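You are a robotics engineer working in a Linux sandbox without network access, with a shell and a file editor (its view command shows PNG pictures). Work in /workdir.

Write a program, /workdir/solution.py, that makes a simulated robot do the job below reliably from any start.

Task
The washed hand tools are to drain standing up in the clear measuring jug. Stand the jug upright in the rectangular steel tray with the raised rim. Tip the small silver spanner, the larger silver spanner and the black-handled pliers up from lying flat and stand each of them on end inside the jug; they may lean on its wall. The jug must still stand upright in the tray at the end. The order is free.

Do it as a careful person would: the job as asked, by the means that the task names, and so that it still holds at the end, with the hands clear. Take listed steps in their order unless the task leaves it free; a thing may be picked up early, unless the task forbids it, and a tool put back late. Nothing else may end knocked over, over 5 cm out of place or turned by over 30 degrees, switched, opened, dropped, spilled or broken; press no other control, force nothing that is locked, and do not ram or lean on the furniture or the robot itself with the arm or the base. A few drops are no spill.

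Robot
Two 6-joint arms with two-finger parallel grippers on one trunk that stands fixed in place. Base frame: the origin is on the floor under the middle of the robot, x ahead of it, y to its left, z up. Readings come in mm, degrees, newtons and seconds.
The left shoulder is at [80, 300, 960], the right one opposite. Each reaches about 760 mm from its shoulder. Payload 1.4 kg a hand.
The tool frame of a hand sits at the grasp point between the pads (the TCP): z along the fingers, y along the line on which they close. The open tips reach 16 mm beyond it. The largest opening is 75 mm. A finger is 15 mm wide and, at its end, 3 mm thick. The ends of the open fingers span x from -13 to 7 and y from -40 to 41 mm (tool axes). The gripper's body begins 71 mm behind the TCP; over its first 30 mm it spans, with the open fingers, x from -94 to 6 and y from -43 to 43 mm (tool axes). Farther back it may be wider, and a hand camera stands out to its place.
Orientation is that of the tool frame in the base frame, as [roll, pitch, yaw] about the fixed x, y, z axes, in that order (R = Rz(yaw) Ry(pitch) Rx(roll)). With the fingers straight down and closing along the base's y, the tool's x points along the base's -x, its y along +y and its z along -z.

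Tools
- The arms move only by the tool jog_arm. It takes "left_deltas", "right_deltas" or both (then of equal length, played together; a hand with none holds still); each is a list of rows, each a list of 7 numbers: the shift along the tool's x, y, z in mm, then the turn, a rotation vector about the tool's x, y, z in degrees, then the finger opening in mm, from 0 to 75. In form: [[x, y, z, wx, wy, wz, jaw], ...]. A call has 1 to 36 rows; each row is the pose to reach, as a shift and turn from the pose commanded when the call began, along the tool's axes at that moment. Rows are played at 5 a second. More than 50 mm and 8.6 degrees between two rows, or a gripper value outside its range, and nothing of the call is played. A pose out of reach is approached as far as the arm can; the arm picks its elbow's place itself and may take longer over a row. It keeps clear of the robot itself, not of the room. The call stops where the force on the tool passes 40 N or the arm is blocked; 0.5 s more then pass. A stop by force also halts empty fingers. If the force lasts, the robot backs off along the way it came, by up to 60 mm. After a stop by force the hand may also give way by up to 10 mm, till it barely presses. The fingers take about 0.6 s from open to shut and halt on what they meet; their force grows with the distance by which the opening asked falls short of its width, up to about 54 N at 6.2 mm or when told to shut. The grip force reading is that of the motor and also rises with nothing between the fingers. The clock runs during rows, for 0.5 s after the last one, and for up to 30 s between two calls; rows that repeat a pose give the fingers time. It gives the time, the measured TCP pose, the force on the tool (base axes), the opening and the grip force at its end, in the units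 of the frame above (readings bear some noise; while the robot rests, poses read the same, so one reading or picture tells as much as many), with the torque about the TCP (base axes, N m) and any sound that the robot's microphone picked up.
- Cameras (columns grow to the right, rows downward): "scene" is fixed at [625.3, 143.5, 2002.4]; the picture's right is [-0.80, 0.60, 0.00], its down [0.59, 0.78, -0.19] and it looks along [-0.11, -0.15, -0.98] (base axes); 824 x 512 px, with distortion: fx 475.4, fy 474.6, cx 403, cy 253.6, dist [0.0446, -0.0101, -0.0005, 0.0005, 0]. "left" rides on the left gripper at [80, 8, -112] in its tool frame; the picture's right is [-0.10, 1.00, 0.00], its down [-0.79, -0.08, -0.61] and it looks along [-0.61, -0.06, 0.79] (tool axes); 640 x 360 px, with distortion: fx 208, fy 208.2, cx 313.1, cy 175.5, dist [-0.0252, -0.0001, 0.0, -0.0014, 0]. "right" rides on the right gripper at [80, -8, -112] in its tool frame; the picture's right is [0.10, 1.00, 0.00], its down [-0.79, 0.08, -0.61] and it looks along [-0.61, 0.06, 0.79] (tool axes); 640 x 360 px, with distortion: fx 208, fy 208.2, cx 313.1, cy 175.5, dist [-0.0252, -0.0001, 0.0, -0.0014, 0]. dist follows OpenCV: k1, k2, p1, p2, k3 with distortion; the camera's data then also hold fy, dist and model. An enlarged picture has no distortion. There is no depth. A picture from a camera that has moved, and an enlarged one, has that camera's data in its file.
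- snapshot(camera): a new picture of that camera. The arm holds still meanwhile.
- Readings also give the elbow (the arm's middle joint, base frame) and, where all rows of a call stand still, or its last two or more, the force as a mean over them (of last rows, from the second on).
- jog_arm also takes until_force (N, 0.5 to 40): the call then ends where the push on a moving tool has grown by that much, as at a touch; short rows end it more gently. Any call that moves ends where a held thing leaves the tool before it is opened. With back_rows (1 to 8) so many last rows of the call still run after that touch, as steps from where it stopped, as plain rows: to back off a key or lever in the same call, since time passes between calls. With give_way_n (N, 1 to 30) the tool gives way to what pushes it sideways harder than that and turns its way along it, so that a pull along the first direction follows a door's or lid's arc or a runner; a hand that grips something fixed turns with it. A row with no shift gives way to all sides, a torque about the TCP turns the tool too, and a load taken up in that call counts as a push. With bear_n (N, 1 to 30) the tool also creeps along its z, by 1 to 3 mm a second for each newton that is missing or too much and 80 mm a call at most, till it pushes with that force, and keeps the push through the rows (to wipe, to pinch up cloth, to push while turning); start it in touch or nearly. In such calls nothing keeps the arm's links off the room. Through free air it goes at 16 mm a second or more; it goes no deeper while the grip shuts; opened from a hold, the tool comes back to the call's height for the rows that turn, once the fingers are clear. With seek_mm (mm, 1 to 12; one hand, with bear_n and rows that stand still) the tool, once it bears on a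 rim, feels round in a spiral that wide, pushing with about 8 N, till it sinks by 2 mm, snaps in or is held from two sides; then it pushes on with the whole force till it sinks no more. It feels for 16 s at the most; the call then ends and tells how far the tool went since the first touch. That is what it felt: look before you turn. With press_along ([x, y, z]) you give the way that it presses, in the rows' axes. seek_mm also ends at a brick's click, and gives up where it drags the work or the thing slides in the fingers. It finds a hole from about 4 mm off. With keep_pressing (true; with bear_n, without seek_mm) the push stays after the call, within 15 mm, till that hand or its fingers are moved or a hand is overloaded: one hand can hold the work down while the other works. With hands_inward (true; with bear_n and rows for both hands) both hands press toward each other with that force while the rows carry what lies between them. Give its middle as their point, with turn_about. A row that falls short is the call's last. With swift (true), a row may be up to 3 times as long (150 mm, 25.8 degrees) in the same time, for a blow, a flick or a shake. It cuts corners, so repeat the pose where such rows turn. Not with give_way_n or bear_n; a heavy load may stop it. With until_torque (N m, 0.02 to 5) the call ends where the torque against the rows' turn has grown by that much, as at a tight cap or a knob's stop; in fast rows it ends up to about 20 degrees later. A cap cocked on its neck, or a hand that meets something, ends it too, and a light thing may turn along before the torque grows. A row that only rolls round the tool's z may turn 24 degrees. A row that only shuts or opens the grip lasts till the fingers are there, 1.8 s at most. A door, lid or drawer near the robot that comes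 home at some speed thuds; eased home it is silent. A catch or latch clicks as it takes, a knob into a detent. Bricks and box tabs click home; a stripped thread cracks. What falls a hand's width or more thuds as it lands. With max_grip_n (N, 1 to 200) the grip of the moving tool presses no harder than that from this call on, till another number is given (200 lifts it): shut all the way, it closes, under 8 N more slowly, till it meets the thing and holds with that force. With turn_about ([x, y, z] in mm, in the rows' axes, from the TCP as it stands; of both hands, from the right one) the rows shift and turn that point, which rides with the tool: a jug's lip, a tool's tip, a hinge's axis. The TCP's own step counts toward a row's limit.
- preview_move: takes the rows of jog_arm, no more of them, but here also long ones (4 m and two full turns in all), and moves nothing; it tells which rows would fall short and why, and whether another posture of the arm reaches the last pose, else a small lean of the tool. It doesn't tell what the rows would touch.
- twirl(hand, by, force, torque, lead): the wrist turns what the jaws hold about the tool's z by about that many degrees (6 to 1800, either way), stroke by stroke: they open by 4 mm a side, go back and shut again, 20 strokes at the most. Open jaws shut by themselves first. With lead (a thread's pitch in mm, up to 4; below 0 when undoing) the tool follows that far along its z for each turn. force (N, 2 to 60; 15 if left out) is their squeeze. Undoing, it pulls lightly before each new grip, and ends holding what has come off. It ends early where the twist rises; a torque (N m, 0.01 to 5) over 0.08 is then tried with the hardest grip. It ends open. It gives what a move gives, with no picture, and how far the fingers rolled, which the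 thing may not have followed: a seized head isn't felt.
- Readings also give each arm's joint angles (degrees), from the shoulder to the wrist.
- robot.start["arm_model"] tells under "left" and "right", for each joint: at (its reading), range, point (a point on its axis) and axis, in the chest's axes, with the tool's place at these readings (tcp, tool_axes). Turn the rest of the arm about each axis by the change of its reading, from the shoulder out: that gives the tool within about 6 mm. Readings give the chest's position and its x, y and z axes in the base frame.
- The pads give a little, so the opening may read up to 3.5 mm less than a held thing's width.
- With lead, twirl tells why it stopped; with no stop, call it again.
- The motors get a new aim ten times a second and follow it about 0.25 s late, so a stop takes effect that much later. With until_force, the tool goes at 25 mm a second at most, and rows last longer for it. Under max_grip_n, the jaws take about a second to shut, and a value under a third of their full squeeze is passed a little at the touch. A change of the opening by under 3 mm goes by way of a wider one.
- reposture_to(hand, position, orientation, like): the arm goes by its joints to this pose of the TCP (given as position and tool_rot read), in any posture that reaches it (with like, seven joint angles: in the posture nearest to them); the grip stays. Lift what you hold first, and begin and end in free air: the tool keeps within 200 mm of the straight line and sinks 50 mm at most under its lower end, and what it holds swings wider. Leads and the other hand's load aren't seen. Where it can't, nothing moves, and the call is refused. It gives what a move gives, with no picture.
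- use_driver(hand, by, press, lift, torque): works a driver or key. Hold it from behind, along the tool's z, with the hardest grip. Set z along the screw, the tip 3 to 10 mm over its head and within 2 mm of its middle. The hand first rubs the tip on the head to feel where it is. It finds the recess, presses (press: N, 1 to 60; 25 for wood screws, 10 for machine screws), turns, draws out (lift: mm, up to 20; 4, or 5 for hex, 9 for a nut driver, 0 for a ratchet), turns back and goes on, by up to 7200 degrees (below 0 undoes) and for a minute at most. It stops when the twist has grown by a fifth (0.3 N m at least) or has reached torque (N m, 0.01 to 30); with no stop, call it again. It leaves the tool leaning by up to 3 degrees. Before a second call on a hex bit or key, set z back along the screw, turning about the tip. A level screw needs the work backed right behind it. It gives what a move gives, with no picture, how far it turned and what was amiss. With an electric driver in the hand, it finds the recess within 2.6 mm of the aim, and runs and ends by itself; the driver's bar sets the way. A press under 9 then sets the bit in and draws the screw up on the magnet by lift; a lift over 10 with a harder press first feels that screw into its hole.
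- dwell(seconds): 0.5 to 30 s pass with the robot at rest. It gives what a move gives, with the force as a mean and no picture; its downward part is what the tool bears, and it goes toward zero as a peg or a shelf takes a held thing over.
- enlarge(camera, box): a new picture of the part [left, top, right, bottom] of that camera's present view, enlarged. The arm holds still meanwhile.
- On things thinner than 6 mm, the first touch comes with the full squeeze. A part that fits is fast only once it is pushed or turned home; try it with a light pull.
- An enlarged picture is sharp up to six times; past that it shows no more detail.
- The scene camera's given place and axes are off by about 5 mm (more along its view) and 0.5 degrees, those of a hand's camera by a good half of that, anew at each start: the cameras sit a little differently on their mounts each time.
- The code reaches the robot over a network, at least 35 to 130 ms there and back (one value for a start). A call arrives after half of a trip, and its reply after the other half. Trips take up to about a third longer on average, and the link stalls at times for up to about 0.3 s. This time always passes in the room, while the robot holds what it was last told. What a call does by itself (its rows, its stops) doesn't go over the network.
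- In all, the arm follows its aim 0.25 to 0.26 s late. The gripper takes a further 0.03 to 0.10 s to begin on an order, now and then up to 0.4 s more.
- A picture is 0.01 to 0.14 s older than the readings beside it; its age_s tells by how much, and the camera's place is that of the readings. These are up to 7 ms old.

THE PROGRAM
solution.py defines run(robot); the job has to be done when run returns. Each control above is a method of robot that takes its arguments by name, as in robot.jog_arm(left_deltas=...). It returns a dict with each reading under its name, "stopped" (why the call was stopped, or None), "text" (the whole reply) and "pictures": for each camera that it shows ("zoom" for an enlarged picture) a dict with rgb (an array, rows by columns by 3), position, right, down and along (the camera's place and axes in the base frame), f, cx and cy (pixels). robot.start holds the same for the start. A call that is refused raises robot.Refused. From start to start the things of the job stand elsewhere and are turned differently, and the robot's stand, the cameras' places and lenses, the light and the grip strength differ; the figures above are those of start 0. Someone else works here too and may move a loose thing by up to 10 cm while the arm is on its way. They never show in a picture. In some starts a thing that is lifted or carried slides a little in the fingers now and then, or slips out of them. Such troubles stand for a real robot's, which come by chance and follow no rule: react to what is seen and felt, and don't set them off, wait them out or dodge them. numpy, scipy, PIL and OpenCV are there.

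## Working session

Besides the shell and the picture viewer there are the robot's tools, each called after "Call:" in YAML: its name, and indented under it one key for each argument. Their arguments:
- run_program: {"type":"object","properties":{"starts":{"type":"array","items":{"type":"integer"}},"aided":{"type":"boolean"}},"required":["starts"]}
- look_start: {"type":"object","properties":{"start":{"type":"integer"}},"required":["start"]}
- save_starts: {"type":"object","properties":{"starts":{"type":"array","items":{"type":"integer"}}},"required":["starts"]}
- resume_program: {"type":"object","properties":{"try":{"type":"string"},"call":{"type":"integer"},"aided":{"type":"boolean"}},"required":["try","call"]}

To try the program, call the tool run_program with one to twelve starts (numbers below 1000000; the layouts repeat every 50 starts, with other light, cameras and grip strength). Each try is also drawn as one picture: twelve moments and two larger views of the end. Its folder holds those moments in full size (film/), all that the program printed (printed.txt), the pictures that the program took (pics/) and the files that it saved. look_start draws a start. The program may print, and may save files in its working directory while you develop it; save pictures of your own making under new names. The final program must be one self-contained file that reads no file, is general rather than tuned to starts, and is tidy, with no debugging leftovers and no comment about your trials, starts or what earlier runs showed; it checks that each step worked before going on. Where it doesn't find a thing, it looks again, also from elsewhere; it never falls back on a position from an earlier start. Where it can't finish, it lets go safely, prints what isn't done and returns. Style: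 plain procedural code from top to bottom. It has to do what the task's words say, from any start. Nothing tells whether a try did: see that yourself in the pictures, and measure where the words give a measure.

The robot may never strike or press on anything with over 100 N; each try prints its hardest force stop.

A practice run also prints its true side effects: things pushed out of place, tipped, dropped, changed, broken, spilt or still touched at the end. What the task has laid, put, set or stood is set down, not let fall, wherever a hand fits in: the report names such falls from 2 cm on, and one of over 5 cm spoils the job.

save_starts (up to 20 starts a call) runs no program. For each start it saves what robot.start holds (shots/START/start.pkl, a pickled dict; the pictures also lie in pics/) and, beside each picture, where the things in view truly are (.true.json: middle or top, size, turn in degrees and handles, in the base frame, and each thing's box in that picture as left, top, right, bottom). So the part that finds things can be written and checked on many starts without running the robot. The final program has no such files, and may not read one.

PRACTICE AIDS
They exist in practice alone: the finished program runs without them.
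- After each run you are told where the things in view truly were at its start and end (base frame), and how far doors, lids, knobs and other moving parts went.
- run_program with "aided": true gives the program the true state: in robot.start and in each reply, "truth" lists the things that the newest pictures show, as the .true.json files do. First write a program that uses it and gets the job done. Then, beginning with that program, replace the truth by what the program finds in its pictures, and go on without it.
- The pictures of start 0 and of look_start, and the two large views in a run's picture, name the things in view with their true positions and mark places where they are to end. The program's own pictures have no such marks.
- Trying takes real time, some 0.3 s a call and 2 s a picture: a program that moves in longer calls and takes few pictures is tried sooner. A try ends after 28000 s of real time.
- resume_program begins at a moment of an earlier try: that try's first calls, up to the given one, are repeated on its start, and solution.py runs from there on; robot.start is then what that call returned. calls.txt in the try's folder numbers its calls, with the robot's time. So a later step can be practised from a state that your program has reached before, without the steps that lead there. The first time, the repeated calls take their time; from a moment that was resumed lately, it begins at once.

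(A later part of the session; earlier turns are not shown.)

```bash
cd /workdir && ls && wc -l src/*.py main.py && cat build.sh && cat dev_solution.py && cat devwrap.py
```

```text
__pycache__
build.sh
dev.py
dev_solution.py
devwrap.py
fit1.py
fit2.pkl
fit2.py
fit3.py
hi.py
kin.py
lg.py
main.py
manh.py
models.py
mv.py
pics
runs
shots
solution.py
src
src_v1
start0
summ.py
t_cal.py
t_find.py
t_jt.py
t_jug.py
t_jug2.py
t_plan.py
t_rake.py
t_reach.py
t_stress.py
t_tools.py
   180 src/p1.py
   142 src/p2.py
   174 src/p3.py
   225 src/p4.py
   184 src/p5.py
   123 src/p6.py
   212 src/p7.py
   128 src/p8.py
    78 src/p9.py
  1446 main.py
  2892 total
cd /workdir; cat src/p*.py > main.py
import sys
sys.path.insert(0,'/workdir')
import devwrap, main
devwrap.trace('refine','find_edge','calibrate','calibrate_hand','plan_jug','move_jug','lower_to_touch','survey','plan_pick','plan_relay','plan_rake','pick_up','lay_down','rake','stand_in_jug','touch_bench','seen_from_hand','still_there','change_in_jug','lower_into_jug','put_in_jug','look_around','carry_jug','best_find')
devwrap.inhand()
def run(robot):
    main.run(devwrap.wrap(robot))
"""dev logging around main's functions"""
import sys,time,pickle,builtins,functools
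sys.path.insert(0,'/workdir')
import numpy as np, main
np.set_printoptions(precision=1,suppress=True,linewidth=220)
def log(*a):
    with open('log.txt','a') as f: builtins.print(*a,file=f)
def short(x,d=0):
    if isinstance(x,(float,np.floating)): return f'{x:.2f}'
    if isinstance(x,np.ndarray): return str(x).replace('  ',' ') if x.size<=7 else '.'
    if isinstance(x,dict):
        if 'rgb' in x: return 'pic'
        if 'things' in x: return ''
        if 'hand' in x: return x['hand']
        if 'tilt' in x: return f"grip(a{x['tilt']} b{x['roll']} {x['pose'][0]})"
        return '{'+','.join(f'{k}:{short(v)}' for k,v in x.items())+'}'
    if isinstance(x,(tuple,list)): return '('+','.join(short(v) for v in x[:6])+')' if len(x)<7 else '..'
    if isinstance(x,(str,int,bool,np.bool_,np.integer)) or x is None: return str(x)
    return ''
def trace(*names):
    for n in names:
        if not hasattr(main,n): continue
        def w(*a,_f=getattr(main,n),_n=n,**k):
            t=time.process_time(); r=_f(*a,**k)
            if _n=='calibrate': log('CAL',a[0]['hand'],a[0]['offsets'],a[0]['shift'],short(r)); return r
            log(f'{_n}({" ".join(filter(None,map(short,a)))[:150]}) -> {short(r)[:260]} [{time.process_time()-t:.1f}s]'); return r
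        setattr(main,n,w)
def truth(r):
    o={}
    for x in r.get('truth',[]):
        n={'measuring jug':'jug','circlip pliers':'pliers','drying tray':'tray'}.get(x['name'])
        if x['name']=='spanner': n='small' if max(x['size'])<160 else 'large'
        if n and 'centre' in x: o[n]=x
    return o
def tshort(r): return ' '.join(f"{k}{[int(v) for v in x['centre']]}y{x['yaw']:.0f}t{x['tilt']}z{int(x['foot_top_z'][0])}".replace(' ','') for k,x in truth(r).items())
class Robot:
    def __init__(s,r,keep=False): s.r=r; s.start=r.start; s.Refused=r.Refused; s.n=0; s.arms={}; s.pics=[]; s.keep=keep
    def __getattr__(s,name):
        f=getattr(s.r,name)
        def w(**k):
            r=f(**k); s.n+=1; s.last=r
            if name=='jog_arm':
                h='left' if 'left_deltas' in k else 'right'; rows=k[h+'_deltas']; e=''
                a=s.arms.get(h)
                if a and a['aim'] is not None:
                    row=np.array(rows[-1]); p,R=main.chain(main.forward(h,a['aim']),(row[:3],main.turn(row[3:6])))
                    pm,Rm=main.read_pose({'hand':h,'reply':r}); e=f"err {pm-p} {main.turn_vector(Rm@R.T)} at {main.hand_pose({**a,'reply':r})[0]}".replace('  ',' ')
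                log(f"  #{s.n} t{r['clock']} {h[0]} n{len(rows)} {e} F{r[h+'_force']} w{r[h+'_grip_width']}/{rows[-1][6]:.0f} g{r[h+'_gripper_force']}",r['stopped'] or '',*[(kk,v) for kk,v in r.items() if 'reach' in kk or 'sound' in kk or 'hear' in kk])
            elif name in('snapshot','enlarge'):
                log(f'  #{s.n} {name} {k.get("camera")}',tshort(r))
            else: log(f'  #{s.n} {name}',r['stopped'] or '')
            return r
        return w
def wrap(robot):
    R=Robot(robot); f=main.new_arm
    def na(h): R.arms[h]=f(h); return R.arms[h]
    main.new_arm=na
    return R
def inhand():
    f=main.stand_in_jug; g=main.lower_into_jug; S={}
    def report(tag):
        robot,world,arm,name,grip=S['a']
        main.zoom_on(robot,world,'jug',world['things']['jug']['place']); T=truth(robot.last); k=name.split()[0]
        if k not in T or 'jug' not in T: return
        P=main.chain(main.hand_pose(arm),main.inverse(grip['pose'])); x=T[k]; j=T['jug']; th=world['things'][name]
        jt=np.array(j['centre'])[:2]-14*main.rot_z(j['yaw'])[:2,0]; je=world['things']['jug']['place'][:2]
        c=main.apply(P,[0,(18 if k=='pliers' else 0)*(-1 if th['flipped'] else 1),4]); out=main.hand_pose(arm)[1][:,2]*[1,1,0]; out=main.unit(out)
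        e=np.r_[np.array(x['centre'])[:2]-jt-(c[:2]-je),x['centre'][2]-c[2]]
        up=P[1]@main.unit(grip['top']-grip['foot']); lean=np.degrees(np.arcsin(up@out)); tp=np.degrees(np.arccos(P[1][2,2])); tt=180-x['tilt'] if th['flipped'] and k=='pliers' else x['tilt']
        foot=main.apply(P,grip['foot'])
        log(f"INHAND {tag} {k} a{grip['tilt']} b{grip['roll']} x{grip['pose'][0][0]:.0f} F{int(th['flipped'])} lean {lean:.0f} tilt pred {tp:.0f} true {x['tilt']} centre err out {e@out:.0f} side {e@np.cross(main.UP,out):.0f} z {e[2]:.0f} foot {(foot[:2]-je)@out[:2]:.0f} az {main.azimuth(out):.0f}")
    def f2(*a): S['a']=a; return f(*a)
    def g2(*a):
        report('top'); r=g(*a); report('low'); return r
    main.stand_in_jug=f2; main.lower_into_jug=g2
```

```bash
cd /workdir && cat src/p1*.py src/p2*.py
```

```text
"""Stand the measuring jug in the tray, then stand two spanners and the pliers in the jug.

Lengths are in mm and angles in degrees. A pose is a pair (position, rotation matrix) in the
base frame; the place of a thing on the bench is (x, y, yaw).
"""
import cv2
import numpy as np
from scipy.fft import fft2, ifft2, next_fast_len
from scipy.ndimage import map_coordinates
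from scipy.optimize import least_squares, minimize
from scipy.spatial import cKDTree
from scipy.spatial.transform import Rotation

BENCH = 900.0
UP = np.array([0.0, 0.0, 1.0])
SIDE = {"left": 1.0, "right": -1.0}


# ---------------------------------------------------------------- geometry

def unit(v):
    v = np.asarray(v, float)
    return v / (np.linalg.norm(v, axis=-1, keepdims=True) + 1e-12)


def wrap(angle):
    return (angle + 180) % 360 - 180


def azimuth(v):
    return np.degrees(np.arctan2(v[1], v[0]))


def turn(vector):
    return Rotation.from_rotvec(vector, degrees=True).as_matrix()


def turn_vector(R):
    return Rotation.from_matrix(R).as_rotvec(degrees=True)


def rot_x(angle):
    c, s = np.cos(np.radians(angle)), np.sin(np.radians(angle))
    return np.array([[1, 0, 0], [0, c, -s], [0, s, c]])


def rot_y(angle):
    c, s = np.cos(np.radians(angle)), np.sin(np.radians(angle))
    return np.array([[c, 0, s], [0, 1, 0], [-s, 0, c]])


def rot_z(angle):
    c, s = np.cos(np.radians(angle)), np.sin(np.radians(angle))
    return np.array([[c, -s, 0], [s, c, 0], [0, 0, 1]])


def on_bench(place):
    return np.array([place[0], place[1], BENCH]), rot_z(place[2])


def apply(pose, points):
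    return np.asarray(points, float) @ pose[1].T + pose[0]


def chain(a, b):
    return a[0] + a[1] @ b[0], a[1] @ b[1]


def inverse(pose):
    return -pose[1].T @ pose[0], pose[1].T


def shifted(pose, shift):
    return pose[0] + shift, pose[1]


# ---------------------------------------------------------------- shapes of the things

JUG_HEIGHT, JUG_RIM, JUG_BASE = 145.0, 59.0, 49.7
JUG_FLOOR = 4.0
TRAY_HALF, TRAY_HEIGHT, TRAY_FLOOR = np.array([119.0, 89.0]), 18.0, 4.0


def arc(x, y, radius, z, start=0, end=360):
    a = np.radians(np.linspace(start, end, max(6, int(abs(end - start) / 6))))
    return np.c_[x + radius * np.cos(a), y + radius * np.sin(a), np.full(len(a), z)]


def polyline(points, z):
    return np.c_[np.array(points, float), np.full(len(points), z)]


def outline(curves, step=2.0):
    """Evenly spaced points, their tangents and their weights along (curve, weight) pairs."""
    points, tangents, weights = [], [], []
    for curve, weight in curves:
        run = np.r_[0, np.cumsum(np.linalg.norm(np.diff(curve, axis=0), axis=1))]
        count = max(1, round(run[-1] / step))
        at = (np.arange(count) + 0.5) * run[-1] / count
        behind, ahead = (np.stack([np.interp(at + d, run, c) for c in curve.T], 1) for d in (-0.3, 0.3))
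        points.append((behind + ahead) / 2)
        tangents.append(unit(ahead - behind))
        weights.append(np.full(count, float(weight)))
    return np.vstack(points), np.vstack(tangents), np.concatenate(weights)


def spanner_outline(ring, ring_out, ring_in, head, head_out, gap, half_widths, z):
    xs = [ring + 0.85 * ring_out, ring + ring_out + 8, head - head_out - 20, head - head_out - 8,
          head - 0.78 * head_out]
    mouth = np.degrees(np.arcsin(gap / head_out))
    curves = [(arc(ring, 0, ring_out, z + 1, 38, 322), 1), (arc(ring, 0, ring_in, z + 3), 1),
              (arc(head, 0, head_out, z, 15 + mouth, 140), 1), (arc(head, 0, head_out, z, 15 - mouth, -140), 1)]
    for s in (1, -1):
        jaw = polyline([[-1, s * gap], [0.85 * head_out, s * gap]], z + 1) @ rot_z(15).T + [head, 0, 0]
        curves += [(polyline(np.c_[xs, s * np.array(half_widths)], z), 0.5), (jaw, 1)]
    return outline(curves)


HANDLE_A = np.array([[-88, 38.7], [-70, 38.7], [-60, 38.1], [-50, 36.1], [-40, 32.8], [-20, 24.3],
                     [0, 15.2], [13.5, 8.9]])
HANDLE_B = np.array([[-92.5, -12.3], [-80, -15.1], [-70, -17.1], [-60, -18.1], [-50, -18.2], [-40, -17.7],
                     [-20, -15.2], [0, -11.6], [13, -9.2]])


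def pliers_outline():
    curves = [(arc(38.2, 0, 8.4, 9), 1)]
    for middle in (HANDLE_A, HANDLE_B):
        across = 5 * unit(np.gradient(middle, axis=0)) @ [[0, 1], [-1, 0]]
        one, other = middle + across, middle - across
        curves += [(polyline(one, 6), 0.7), (polyline(other, 6), 0.7),
                   (polyline([one[0], other[0]], 6), 2), (polyline([one[-1], other[-1]], 7), 1)]
    for edge in ([[14.4, 10.4], [30, 5]], [[12, 4.7], [22, 0.5]], [[12, -5.2], [30, 3.5]],
                 [[15, -10.9], [31, -5]], [[44, 7], [49.5, 8.4], [80, 4.7]], [[44, -7.4], [49.5, -7.9], [78, -4.5]],
                 [[80, 3.1], [87, 3.2]], [[78.5, -3], [86, -3.2]], [[55, 0], [78, 0]]):
        curves.append((polyline(edge, 7), 1))
    return outline(curves)


def tray_outline():
    corners = [arc(*(signs * (TRAY_HALF - 12)), 12, TRAY_HEIGHT - 1, 90 * i, 90 * i + 90)
               for i, signs in enumerate(np.array([[1, 1], [-1, 1], [-1, -1], [1, -1]]))]
    return outline([(np.vstack(corners + [corners[0][:1]]), 1)], 5)


def jug_outline(eye=None):
    """The jug's edges, its handle toward +x; with the eye's place in its frame, also its flanks."""
    spout = [[-41.7, 41.7], [-56, 23.5], [-67, 9.5], [-71, 3], [-71, -3], [-67, -9.5], [-56, -23.5], [-41.7, -41.7]]
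    curves = [(arc(0, 0, JUG_RIM, JUG_HEIGHT - 1, -135, 135), 1), (polyline(spout, JUG_HEIGHT - 1), 1.5),
              (arc(0, 0, JUG_BASE, 3), 0.7), (arc(0, 0, 41.5, 2), 0.3)]
    curves += [(polyline([[62, y], [88, y]], 133), 2) for y in (11, -11)]
    if eye is not None:
        bar = np.array([94.0, 0, 0])
        section = np.array([6.5, 11, 0])
        across = section * unit(section * np.cross(UP, eye - bar))
        curves += [(bar + s * across + np.outer([35, 120], UP), 0.5) for s in (1, -1)]
        reach = JUG_BASE + (JUG_RIM - JUG_BASE) * eye[2] / JUG_HEIGHT
        if np.hypot(eye[0], eye[1]) > 1.1 * reach:
            spread = np.degrees(np.arccos(reach / np.hypot(eye[0], eye[1])))
            flank = np.array([[JUG_BASE, 0, 5], [JUG_RIM - 2, 0, 120]])
            curves += [(flank @ rot_z(azimuth(eye) + s * spread).T, 0.5) for s in (1, -1)]
    return outline(curves, 4)


OUTLINES = {
    "small spanner": spanner_outline(-62.3, 8.2, 5.7, 61, 11.5, 5.1, [5.2, 4.5, 5.4, 6.3, 7.4], 3.5),
    "large spanner": spanner_outline(-76.2, 10.8, 7.3, 75, 15, 6.6, [6.9, 6.1, 7.2, 8.3, 9.7], 4.5),
    "pliers": pliers_outline(),
    "tray": tray_outline(),
    "jug": jug_outline(),
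}
TOOLS = ("small spanner", "large spanner", "pliers")


def shape_of(name, flipped=False):
    """The outline of a thing; a flipped tool lies on its other face."""
    points, tangents, weights = OUTLINES[name]
    mirror = [1, -1 if flipped else 1, 1]
    return points * mirror, tangents * mirror, weights


# ---------------------------------------------------------------- pictures

def project(picture, points):
    """Pixel places of points; those behind the camera or far to its side land outside the picture."""
    d = np.asarray(points, float) - picture["position"]
    depth = np.maximum(d @ picture["along"], 1e-3)
    x, y = np.clip(d @ picture["right"] / depth, -2.4, 2.4), np.clip(d @ picture["down"] / depth, -2, 2)
    if "dist" in picture:
        k1, k2, p1, p2, k3 = picture["dist"]
        r = np.minimum(x * x + y * y, 4)
        gain = 1 + r * (k1 + r * (k2 + r * k3))
        x, y = x * gain + 2 * p1 * x * y + p2 * (r + 2 * x * x), y * gain + p1 * (r + 2 * y * y) + 2 * p2 * x * y
    return np.stack([picture["cx"] + picture["f"] * x, picture["cy"] + picture.get("fy", picture["f"]) * y], -1)


def in_picture(picture, pixels, border=3):
    rows, columns = picture["rgb"].shape[:2]
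    return ((pixels >= border) & (pixels < [columns - border, rows - border])).all(-1)


def log_grey(picture):
    return np.log(picture["rgb"].astype(np.float32).mean(2) + 12)


def edge_field(grey, valid=None, blur=1.0):
    """Edge directions as complex numbers of doubled angle, of length 1 at clear edges."""
    grey = cv2.GaussianBlur(grey, (0, 0), blur)
    slope = cv2.Sobel(grey, cv2.CV_32F, 1, 0) + 1j * cv2.Sobel(grey, cv2.CV_32F, 0, 1)
    valid = np.ones(grey.shape, bool) if valid is None else valid
    size = np.abs(slope).astype(np.float32)
    nearby = cv2.resize(cv2.medianBlur(size[::6, ::6].copy(), 5), size.shape[::-1])
    noise = 2.5 * np.minimum(nearby, np.median(size[valid])) + 0.008
    return (-slope ** 2 / (size ** 2 + noise ** 2) * valid).astype(np.complex64)


def smooth(field, sigma):
    return cv2.GaussianBlur(field.real.copy(), (0, 0), sigma) + 1j * cv2.GaussianBlur(field.imag.copy(), (0, 0), sigma)


def edges(picture, spread):
    """The picture's edge field, spread over so many pixels."""
    cache = picture.setdefault("edges", {})
    if 0 not in cache:
        cache[0] = edge_field(log_grey(picture))
    if spread not in cache:
        cache[spread] = smooth(cache[0], spread)
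    return cache[spread]


def match(picture, shape, pose, spread):
    """How well the picture's edges follow the shape at this pose: about 0 by chance, 1 at best."""
    points, tangents, weights = shape
    pixels = project(picture, apply(pose, points))
    step = project(picture, apply(pose, points + 0.3 * tangents)) - pixels
    seen = in_picture(picture, pixels)
    if "hidden" in picture:
        seen[seen] = ~picture["hidden"][tuple(pixels[seen, ::-1].astype(int).T)]
    direction = np.exp(-2j * np.arctan2(step[seen, 1], step[seen, 0]))
    found = map_coordinates(edges(picture, spread), pixels[seen, ::-1].T, order=1)
    least_seen = picture.get("least seen", 0.6) * weights.sum()
    return float((found * direction).real @ weights[seen] / max(weights[seen].sum(), least_seen))


def best_fit(score, scales, spreads, draws=0, pull=0.002):
    """The parameters near zero, of about these sizes, that give the best score(parameters, spread)."""
    scales = np.array(scales, float)
    starts = np.vstack([np.zeros(len(scales)), np.random.default_rng(0).normal(size=(draws, len(scales)))])
    ranked = sorted(starts, key=lambda s: pull * s @ s - score(s * scales, spreads[0]))
    results = []
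    for x in ranked[:3]:
        for spread in spreads:
            simplex = x + np.vstack([np.zeros(len(x)), np.eye(len(x))]) * 0.4 * (spread + 0.5) / (spreads[0] + 0.5)
            result = minimize(lambda s: pull * s @ s - score(s * scales, spread), x, method="Nelder-Mead",
                              options={"initial_simplex": simplex, "xatol": 0.02, "fatol": 1e-3})
            x = result.x
        results.append((result.fun, x * scales))
    x = min(results, key=lambda r: r[0])[1]
    return x, score(x, spreads[-1])


# ---------------------------------------------------------------- finding things

AREA = np.array([[270.0, -680.0], [830.0, 680.0]])
CELL = 2


def plan_field(pictures, height):
    """The edge field of a level plane over the work area, rows along y and columns along x."""
    xs, ys = (np.arange(low, high) for low, high in AREA.T)
    grid = np.stack([*np.meshgrid(xs, ys), np.full((len(ys), len(xs)), height)], -1)
    total, cover = 0, 1e-6
    for picture in pictures:
        pixels = project(picture, grid).astype(np.float32)
        valid = in_picture(picture, pixels, 5)
        if "hidden" in picture:
            valid &= cv2.remap(picture["hidden"].astype(np.uint8), pixels, None, cv2.INTER_NEAREST) == 0
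        if valid.any():
            grey = cv2.remap(log_grey(picture), pixels, None, cv2.INTER_LINEAR, borderMode=cv2.BORDER_REPLICATE)
            total, cover = total + edge_field(grey, valid), cover + valid
    field = smooth(total / cover + np.zeros(grid.shape[:2], np.complex64), 1.2)
    return field[::CELL, ::CELL]


def search(pictures, name, flipped=False, count=5, fields=None):
    """The places in the work area where the pictures look most like the thing, best first."""
    points, tangents, weights = shape_of(name, flipped)
    fields = {} if fields is None else fields
    layers = np.where(points[:, 2] > 100, JUG_HEIGHT - 3, np.where(points[:, 2] > 15, TRAY_HEIGHT, 4))
    columns, rows = ((AREA[1] - AREA[0]) / CELL).astype(int)
    size = next_fast_len(rows + 40), next_fast_len(columns + 40)
    for layer in set(layers) - set(fields):
        fields[layer] = fft2(plan_field(pictures, BENCH + layer).astype(np.complex64), size)
    best, best_yaw = np.full((rows, columns), -1.0), np.zeros((rows, columns))
    for yaw in np.arange(0, 180 if name == "tray" else 360, 6 if name == "jug" else 3):
        cells = np.round(points @ rot_z(yaw).T / CELL).astype(int)
        directions = np.exp(2j * np.radians(azimuth(tangents.T) + yaw)) * weights / weights.sum()
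        spectrum = 0
        for layer in set(layers):
            stamp, part = np.zeros(size, np.complex64), layers == layer
            np.add.at(stamp, (cells[part, 1], cells[part, 0]), directions[part])
            spectrum = spectrum + fields[layer] * fft2(stamp).conj()
        score = ifft2(spectrum).real[:rows, :columns]
        best_yaw[score > best] = yaw
        best = np.maximum(best, score)
    found = []
    for _ in range(count):
        row, column = np.unravel_index(best.argmax(), best.shape)
        found.append((best[row, column], np.r_[AREA[0] + CELL * np.array([column, row]), best_yaw[row, column]]))
        best[max(row - 5, 0):row + 6, max(column - 5, 0):column + 6] = -1
    return found


def refine(picture, name, place, flipped=False, reach=(2.5, 2.5, 2.0), draws=0):
    """The place near the given one at which the thing fits the picture best, and how well it fits."""
    shape = shape_of(name, flipped)
    if name == "jug":
        shape = jug_outline(apply(inverse(on_bench(place)), picture["position"]))
    x, score = best_fit(lambda x, spread: match(picture, shape, on_bench(place + x), spread),
                        reach, (3, 1), draws)
    return score, place + x
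```

```bash
cd /workdir && cat src/p3*.py src/p4*.py
```

```text
# ---------------------------------------------------------------- the arms

JOINT_LOW = np.array([-148.0, -88.0, 20.0, -88.0, 2.0, -118.0])
JOINT_HIGH = np.array([173.0, 118.0, 175.0, 88.0, 178.0, 118.0])
UPPER_ARM, FOREARM, WRIST, TCP = 264.0, np.array([-60.0, 0, 245.0]), 73.8, np.array([44.0, 0, 166.6])
PARKED = np.array([-70.0, -15.0, 95.0, 70.0, 90.0, 0.0])


def arm_base(hand):
    return np.array([60.0, 300.0 * SIDE[hand], 960.0])


def forward(hand, q):
    """The pose of the hand at these six joint angles."""
    s = SIDE[hand]
    heading = rot_z(-s * q[0])
    R = rot_y(q[1] + q[2] + q[3])
    wrist = [20, 0, 0] + UPPER_ARM * rot_y(q[1])[:, 2] + rot_y(q[1] + q[2]) @ FOREARM + WRIST * R[:, 2]
    R = heading @ R @ rot_x(-s * (q[4] - 90)) @ rot_z(-s * q[5])
    return arm_base(hand) + heading @ wrist + R @ TCP, R


def backward(hand, pose):
    """The joint angles for a pose of the hand, or None where the arm is too short."""
    s = SIDE[hand]
    wrist = pose[0] - pose[1] @ TCP - arm_base(hand)
    heading = azimuth(wrist)
    M = rot_z(-heading) @ pose[1]
    pitch = np.arctan2(M[0, 2], M[2, 2]) % (2 * np.pi)
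    out, up = np.hypot(wrist[0], wrist[1]) - 20 - WRIST * np.sin(pitch), wrist[2] - WRIST * np.cos(pitch)
    span, forearm = np.hypot(out, up), np.hypot(FOREARM[0], FOREARM[2])
    if not 100 < span < UPPER_ARM + forearm:
        return None
    shoulder = np.arctan2(out, up) - np.arccos((span ** 2 + UPPER_ARM ** 2 - forearm ** 2) / (2 * UPPER_ARM * span))
    elbow = (np.arccos((span ** 2 - UPPER_ARM ** 2 - forearm ** 2) / (2 * UPPER_ARM * forearm))
             + np.arctan2(-FOREARM[0], FOREARM[2]))
    rest = np.degrees([shoulder, elbow, pitch - shoulder - elbow, s * np.arcsin(M[1, 2]), -s * np.arctan2(M[1, 0], M[1, 1])])
    return np.r_[-s * heading, rest] + [0, 0, 0, 0, 90, 0]


def new_arm(hand):
    """An arm's state: its calibration, the pose last commanded, the opening and the last reply."""
    return {"hand": hand, "offsets": np.zeros(6), "shift": np.zeros(3), "aim": None, "jaw": 75.0, "reply": None}


def true_pose(arm, q):
    return shifted(forward(arm["hand"], q + arm["offsets"]), arm["shift"])


def joints_for(arm, pose):
    q = backward(arm["hand"], shifted(pose, -arm["shift"]))
    return None if q is None else q - arm["offsets"]


def slack(arm, pose):
    """By how many degrees the tightest joint is short of its end at this pose."""
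    q = joints_for(arm, pose)
    return -99.0 if q is None else float(np.minimum(q - JOINT_LOW, JOINT_HIGH - q).min())


def read_pose(arm):
    hand, reply = arm["hand"], arm["reply"]
    return np.array(reply[hand + "_position"]), Rotation.from_euler("xyz", reply[hand + "_tool_rot"], degrees=True).as_matrix()


def read_joints(arm):
    return np.delete(np.array(arm["reply"][arm["hand"] + "_joint angles"]), 2)


def hand_pose(arm):
    return true_pose(arm, read_joints(arm))


def finger_points(opening, side):
    sections = [(16, -5, 3), (4, -16, 5), (-8, -27, 8), (-20, -38, 11), (-32, -50, 15), (-48, -70, 20),
                (-60, -100, 25), (-70, -100, 25)]
    return np.array([[x, side * (opening / 2 + d), z] for z, back, thickness in sections
                     for x in np.linspace(6.5, back, int((6.5 - back) / 25) + 2) for d in (0, thickness)])


PALM = np.array([[x, y, z] for x in (7, -25, -60, -95) for y in (-43, -20, 0, 20, 43) for z in (-68, -90)], float)
MOTORS = np.vstack([arc(-44, 0, 31, z)[:-1:7] for z in (-115, -150, -195)])
CAMERA = np.array([[x, y, z] for x, z in ((107, -124), (88, -139), (93, -104), (74, -119), (45, -112), (15, -112))
                   for y in (-20, 0, 20)], float)


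def hand_points(opening):
    return np.vstack([finger_points(opening, 1), finger_points(opening, -1), PALM, MOTORS, CAMERA])


def covered(picture, bodies):
    """The mask of the pixels that these convex bodies, each given by points, cover in a picture."""
    mask = np.zeros(picture["rgb"].shape[:2], np.uint8)
    for points in bodies:
        cv2.fillConvexPoly(mask, cv2.convexHull(project(picture, points).astype(np.int32)), 1)
    return cv2.dilate(mask, np.ones((11, 11), np.uint8)) > 0


def gripper_bodies(opening):
    return [finger_points(opening, 1), finger_points(opening, -1), np.vstack([PALM, MOTORS[:9]])]


def moved_picture(picture, motion):
    """The same picture, its camera's pose changed by a rigid motion."""
    axes = {axis: motion[1] @ picture[axis] for axis in ("right", "down", "along")}
    return {**picture, **axes, "position": apply(motion, picture["position"])}


def hand_view(picture, hand, q, opening):
    """A hand camera's picture with the camera given in the tool frame and the hand masked out."""
    view = moved_picture(picture, inverse(forward(hand, q)))
    return {**view, "q": q, "edges": {}, "hidden": covered(view, gripper_bodies(opening))}


# ---------------------------------------------------------------- calibration of a hand

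def straight_lines(view):
    """The picture's straight edges, as normals of their planes of sight (tool axes) and lengths."""
    grey = (255 * (view["rgb"].mean(2) / 255) ** 0.55).astype(np.uint8)
    ends = cv2.createLineSegmentDetector(cv2.LSD_REFINE_STD, 0.8, 0.6, 1.2).detect(grey)[0].reshape(-1, 2, 2)
    lengths = np.linalg.norm(ends[:, 0] - ends[:, 1], axis=1)
    middles = np.clip(ends.mean(1), 0, np.array(grey.shape[::-1]) - 1).astype(int)
    keep = (lengths > 16) & ~view["hidden"][middles[:, 1], middles[:, 0]]
    lens = np.array([[view["f"], 0, view["cx"]], [0, view["fy"], view["cy"]], [0, 0, 1]])
    flat = cv2.undistortPoints(ends[keep].reshape(-1, 1, 2).astype(float), lens, np.array(view["dist"], float))
    rays = flat.reshape(-1, 2, 2) @ np.array([view["right"], view["down"]]) + view["along"]
    return unit(np.cross(rays[:, 0], rays[:, 1])), lengths[keep]


def calibrate_turn(arm, views, tray_yaw):
    """Joint offsets with which the straight edges run along the room's and the tray's axes."""
    directions = np.hstack([np.eye(3), rot_z(tray_yaw)[:, :2]])
    lines = [straight_lines(view) for view in views]
    lengths = np.concatenate([line[1] for line in lines])
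    spread = np.array([[0.8, 0, 0, 0], [0, 0.3, 0, 0], [0, 0.3, 0, 0], [0, 2.4, 0, 0], [0, 0, 2.5, 0], [0, 0, 0, 4.0]])

    def score(x, tolerance):
        normals = np.vstack([line[0] @ forward(arm["hand"], view["q"] + spread @ x)[1].T
                             for view, line in zip(views, lines)])
        miss = np.abs(normals @ directions).min(1) / (0.004 * tolerance + 0.25 / lengths)
        return np.average(np.exp(-0.5 * miss ** 2), weights=np.minimum(lengths, 100))

    x, fit = best_fit(score, np.ones(4), (5, 2.5, 1), draws=600)
    return spread @ x, fit


def calibrate(arm, views, things):
    """Sets the arm's joint offsets and shift so that its views agree with the scene; gives the fit."""
    offsets, turn_fit = calibrate_turn(arm, views, things["tray"]["place"][2])
    parts = [(shape_of(name, thing["flipped"]), on_bench(thing["place"])) for name, thing in things.items()]
    points = np.vstack([apply(pose, shape[0]) for shape, pose in parts])
    tangents = np.vstack([shape[1] @ pose[1].T for shape, pose in parts])
    weights = np.concatenate([shape[2] / shape[2].sum() * (3 if name == "tray" else 1)
                              for name, (shape, _) in zip(things, parts)])
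    shapes = []
    for view in views:
        near = np.linalg.norm(points - forward(arm["hand"], view["q"])[0], axis=1) < 350
        shapes.append((points[near], tangents[near], weights[near]))

    def varied(x):
        return {**arm, "shift": x[:3], "offsets": offsets + [x[3], x[4], x[5], x[6] - x[4] - x[5], x[7], x[8]]}

    def score(x, spread):
        trial = varied(np.r_[x, np.zeros(9 - len(x))])
        return np.mean([match(view, shape, inverse(true_pose(trial, view["q"])), spread)
                        for view, shape in zip(views, shapes)])

    shift, _ = best_fit(score, (10, 10, 5), (5, 2.5), draws=250)
    x, fit = best_fit(lambda x, spread: score(x + np.r_[shift, np.zeros(6)], spread),
                      (5, 5, 3, 0.25, 0.6, 0.6, 0.25, 0.25, 0.25), (2.5, 1))
    arm.update(varied(x + np.r_[shift, np.zeros(6)]))
    return turn_fit, fit


# ---------------------------------------------------------------- room to move

def box_distance(points, low, high):
    beyond = np.maximum(np.array(low) - points, points - np.array(high))
    return np.linalg.norm(np.maximum(beyond, 0), axis=1) + np.minimum(beyond.max(1), 0)


def jug_distance(points, place):
    """Distances from the jug's wall, handle and spout."""
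    p = apply(inverse(on_bench(place)), points) - TRAY_FLOOR * UP
    radius = np.interp(p[:, 2], [0, JUG_HEIGHT], [JUG_BASE, JUG_RIM])
    wall = np.hypot(np.hypot(p[:, 0], p[:, 1]) - radius, np.maximum(p[:, 2] - JUG_HEIGHT, 0))
    handle, spout = box_distance(p, (60, -11, 28), (101, 11, 138)), box_distance(p, (-72, -14, 125), (-60, 14, 145))
    return np.minimum.reduce([wall, handle, spout])


def tray_distance(points, place):
    """Distances from the tray's rim."""
    p = apply(inverse(on_bench(place)), points)
    aside = box_distance(p[:, :2], 2 - TRAY_HALF, TRAY_HALF - 2)
    return np.hypot(aside, np.maximum(p[:, 2] - TRAY_HEIGHT, 0)) - 3


def tool_points(name, thing):
    return shape_of(name, thing["flipped"])[0][::3]


def tool_distance(points, name, thing, pose):
    return cKDTree(tool_points(name, thing)).query(apply(inverse(pose), points), distance_upper_bound=80)[0].min() - 3


def clearance(world, points, names):
    """The least distance between these points and the named things."""
    things, least = world["things"], 999.0
    for name in names:
        if name in TOOLS and name in things:
            least = min(least, tool_distance(points, name, things[name], on_bench(things[name]["place"])))
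        elif name in world["standing"] and "jug" in things:
            thing = world["standing"][name]
            least = min(least, tool_distance(points, name, thing, chain(on_bench(things["jug"]["place"]), thing["pose"])))
        elif name in things:
            least = min(least, (jug_distance if name == "jug" else tray_distance)(points, things[name]["place"]).min())
    return least


def all_but(*names):
    return [name for name in OUTLINES if name not in names]


def open_space(world, points, floor, names):
    """The least distance from the things, from a level and from the back and the ends of the bench."""
    back = box_distance(points, (world["edge"] + 420, -2000, 0), (2000, 2000, BENCH + 300))
    ends = box_distance(np.abs(points), (world["edge"], 720, 0), (2000, 2000, BENCH + 100))
    return min(clearance(world, points, names), points[:, 2].min() - floor, back.min(), ends.min())


# ---------------------------------------------------------------- moving an arm

def eased(start, path):
    """The same path with shorter steps at its ends, so that the soft joints swing less."""
    speeds = np.minimum(1, np.minimum(np.arange(1, len(path) + 5), np.arange(len(path) + 4, 0, -1)) / 5)
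    along = np.cumsum(speeds) / speeds.sum() * len(path)
    return np.stack([np.interp(along, np.arange(len(path) + 1), joint) for joint in np.vstack([start, path]).T], 1)


def play(robot, arm, path, opening=None):
    """Moves the arm through these joint angles; False where it was stopped on the way."""
    hand = arm["hand"]
    arm["jaw"] = arm["jaw"] if opening is None else float(opening)
    while len(path):
        back = inverse(forward(hand, arm["aim"]))
        turned = [np.linalg.norm(turn_vector(back[1] @ forward(hand, q)[1])) > 130 for q in path[:32]]
        count = (turned + [True]).index(True)
        part, path = eased(arm["aim"], path[:count]) if count > 1 else path[:1], path[count:]
        steps = [chain(back, forward(hand, q)) for q in part]
        rows = [[*map(float, p), *map(float, turn_vector(R)), arm["jaw"]] for p, R in steps]
        arm["reply"], arm["aim"] = robot.jog_arm(**{hand + "_deltas": rows}), part[-1]
        if arm["reply"]["stopped"]:
            arm["aim"] = read_joints(arm)
            return False
    return True


def joint_steps(hand, start, goal, step=35):
    """Joint angles from the start to the goal, so close that the hand makes short, even steps."""
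    poses = [forward(hand, q) for q in np.linspace(start, goal, 9)]
    need = max(max(np.linalg.norm(a[0] - b[0]) / step, np.linalg.norm(turn_vector(a[1].T @ b[1])) / 6)
               for a, b in zip(poses, poses[1:]))
    return list(np.linspace(start, goal, int(8 * need) + 2)[1:])


def steps_through(arm, waypoints, step=35):
    waypoints = [arm["aim"], *waypoints]
    legs = [(a, b) for a, b in zip(waypoints, waypoints[1:]) if np.abs(a - b).max() > 0.01]
    return [q for a, b in legs for q in joint_steps(arm["hand"], a, b, step)] or [waypoints[-1]]


def within_reach(arm, pose, most=60):
    """The pose itself or, where the arm needs it, the pose with the fingers leaning outward."""
    axis = unit(np.cross(pose[0] - arm_base(arm["hand"]), UP))
    for lean in range(most):
        leaning = pose[0], turn(axis * lean) @ pose[1]
        if slack(arm, leaning) > 0.5:
            return leaning
    return None


def aimed_pose(arm):
    return true_pose(arm, arm["aim"])


def poses_between(start, goal, count):
    twist = turn_vector(goal[1] @ start[1].T)
    return [(start[0] + t * (goal[0] - start[0]), turn(t * twist) @ start[1]) for t in np.arange(1, count + 1) / count]


def follow(robot, arm, poses, step=20, opening=None):
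    """Moves the hand through these poses; False where one is out of reach or the move was stopped."""
    poses = [within_reach(arm, pose) for pose in poses]
    if any(pose is None for pose in poses):
        return False
    return play(robot, arm, steps_through(arm, [joints_for(arm, pose) for pose in poses], step), opening)


def move(robot, arm, pose, step=20, opening=None):
    """Moves the hand to a pose along a straight line."""
    start = aimed_pose(arm)
    count = int(np.linalg.norm(pose[0] - start[0]) / step) + 1
    return follow(robot, arm, poses_between(start, pose, count), step + 1, opening)


def move_by(robot, arm, shift, step=20):
    return move(robot, arm, shifted(aimed_pose(arm), shift), step)


def grip_width(arm):
    return arm["reply"][arm["hand"] + "_grip_width"]


def holding(arm):
    return arm["jaw"] == 0 and grip_width(arm) > 2.5


def set_jaws(robot, arm, opening):
    play(robot, arm, [arm["aim"]], opening)


def lag(arm):
    """Where the hand is, counted from where it was told to be."""
    return hand_pose(arm)[0] - aimed_pose(arm)[0]


def lower_to_touch(robot, arm, lowest, press):
    """Goes down in short steps till the hand stays so far above its command; False where it felt nothing."""
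    heights = [hand_pose(arm)[0][2]]
    while heights[-1] > lowest and lag(arm)[2] < press + 12 and move_by(robot, arm, -4 * UP):
        heights.append(hand_pose(arm)[0][2])
        if len(heights) > 2 and heights[-3] - heights[-1] < 3 and lag(arm)[2] > press:
            return True
    return lag(arm)[2] >= press + 12


def let_go(robot, arm):
    """Sets down whatever the hand still holds, right where it is, and lifts the hand off it."""
    if holding(arm):
        lower_to_touch(robot, arm, BENCH, 6)
        set_jaws(robot, arm, 40)
        move_by(robot, arm, 65 * UP, 12)


def route(world, arm, goal, floor, load):
    """Waypoints to the goal on which the hand and its load stay clear, raised no more than needed."""
    points = np.vstack([hand_points(arm["jaw"]), *([load[1]] if load else [])])
    names = all_but(load[0]) if load else all_but()
    ends = [true_pose(arm, q) for q in (arm["aim"], goal)]
    end_room = [open_space(world, apply(pose, points), floor, names) for pose in ends]

    def shortfall(q):
        pose = true_pose(arm, q)
        need = min(45 if load else 30, *(room - 6 + 0.25 * np.linalg.norm(pose[0] - end[0]) for room, end in zip(end_room, ends)))
        return need - open_space(world, apply(pose, points), floor, names)

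    raises = (0, 6, 12, 22, 35, 50)
    best = np.inf, None
    for first, last in sorted(((a, b) for a in raises for b in raises), key=sum):
        waypoints = [np.maximum(q - [0, up, 0, 0, 0, 0], JOINT_LOW + 1) for q, up in ((arm["aim"], first), (goal, last))]
        worst = max(shortfall(q) for q in steps_through(arm, waypoints + [goal]))
        best = min(best, (worst, waypoints + [goal]), key=lambda b: b[0])
        if worst <= 0:
            break
    return best[1]


def travel(robot, world, arm, pose, floor=BENCH, load=None, opening=None):
    """Takes the hand to a pose round the things; a load is (name, its points in the tool frame)."""
    pose = within_reach(arm, pose)
    if pose is None:
        return False
    waypoints = route(world, arm, joints_for(arm, pose), floor, load)
    return play(robot, arm, steps_through(arm, waypoints, 25 if load else 40), opening)


def settle_parked(robot, arm):
    """Sets the arm's command to the parked pose outright, which clears any error left by a stop."""
    position, R = forward(arm["hand"], PARKED)
    angles = Rotation.from_matrix(R).as_euler("xyz", degrees=True)
    arm["reply"] = robot.reposture_to(hand=arm["hand"], position=position.tolist(), orientation=angles.tolist())
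    arm["aim"] = PARKED


def park(robot, world, arm, load=None):
    """Takes the hand up and out of the scene camera's view of the bench."""
    if arm["aim"] is not PARKED:
        travel(robot, world, arm, true_pose(arm, PARKED), BENCH if load else BENCH + JUG_HEIGHT, load)
        settle_parked(robot, arm)


def first_parking(robot, arms):
    rows = [[10 * i, 0, -30 * i, 0, 0, 0, 75] for i in range(1, 5)]
    for hand, arm in arms.items():
        if robot.start[hand + "_position"][2] < BENCH + 100:
            robot.jog_arm(**{hand + "_deltas": rows})
        settle_parked(robot, arm)
```

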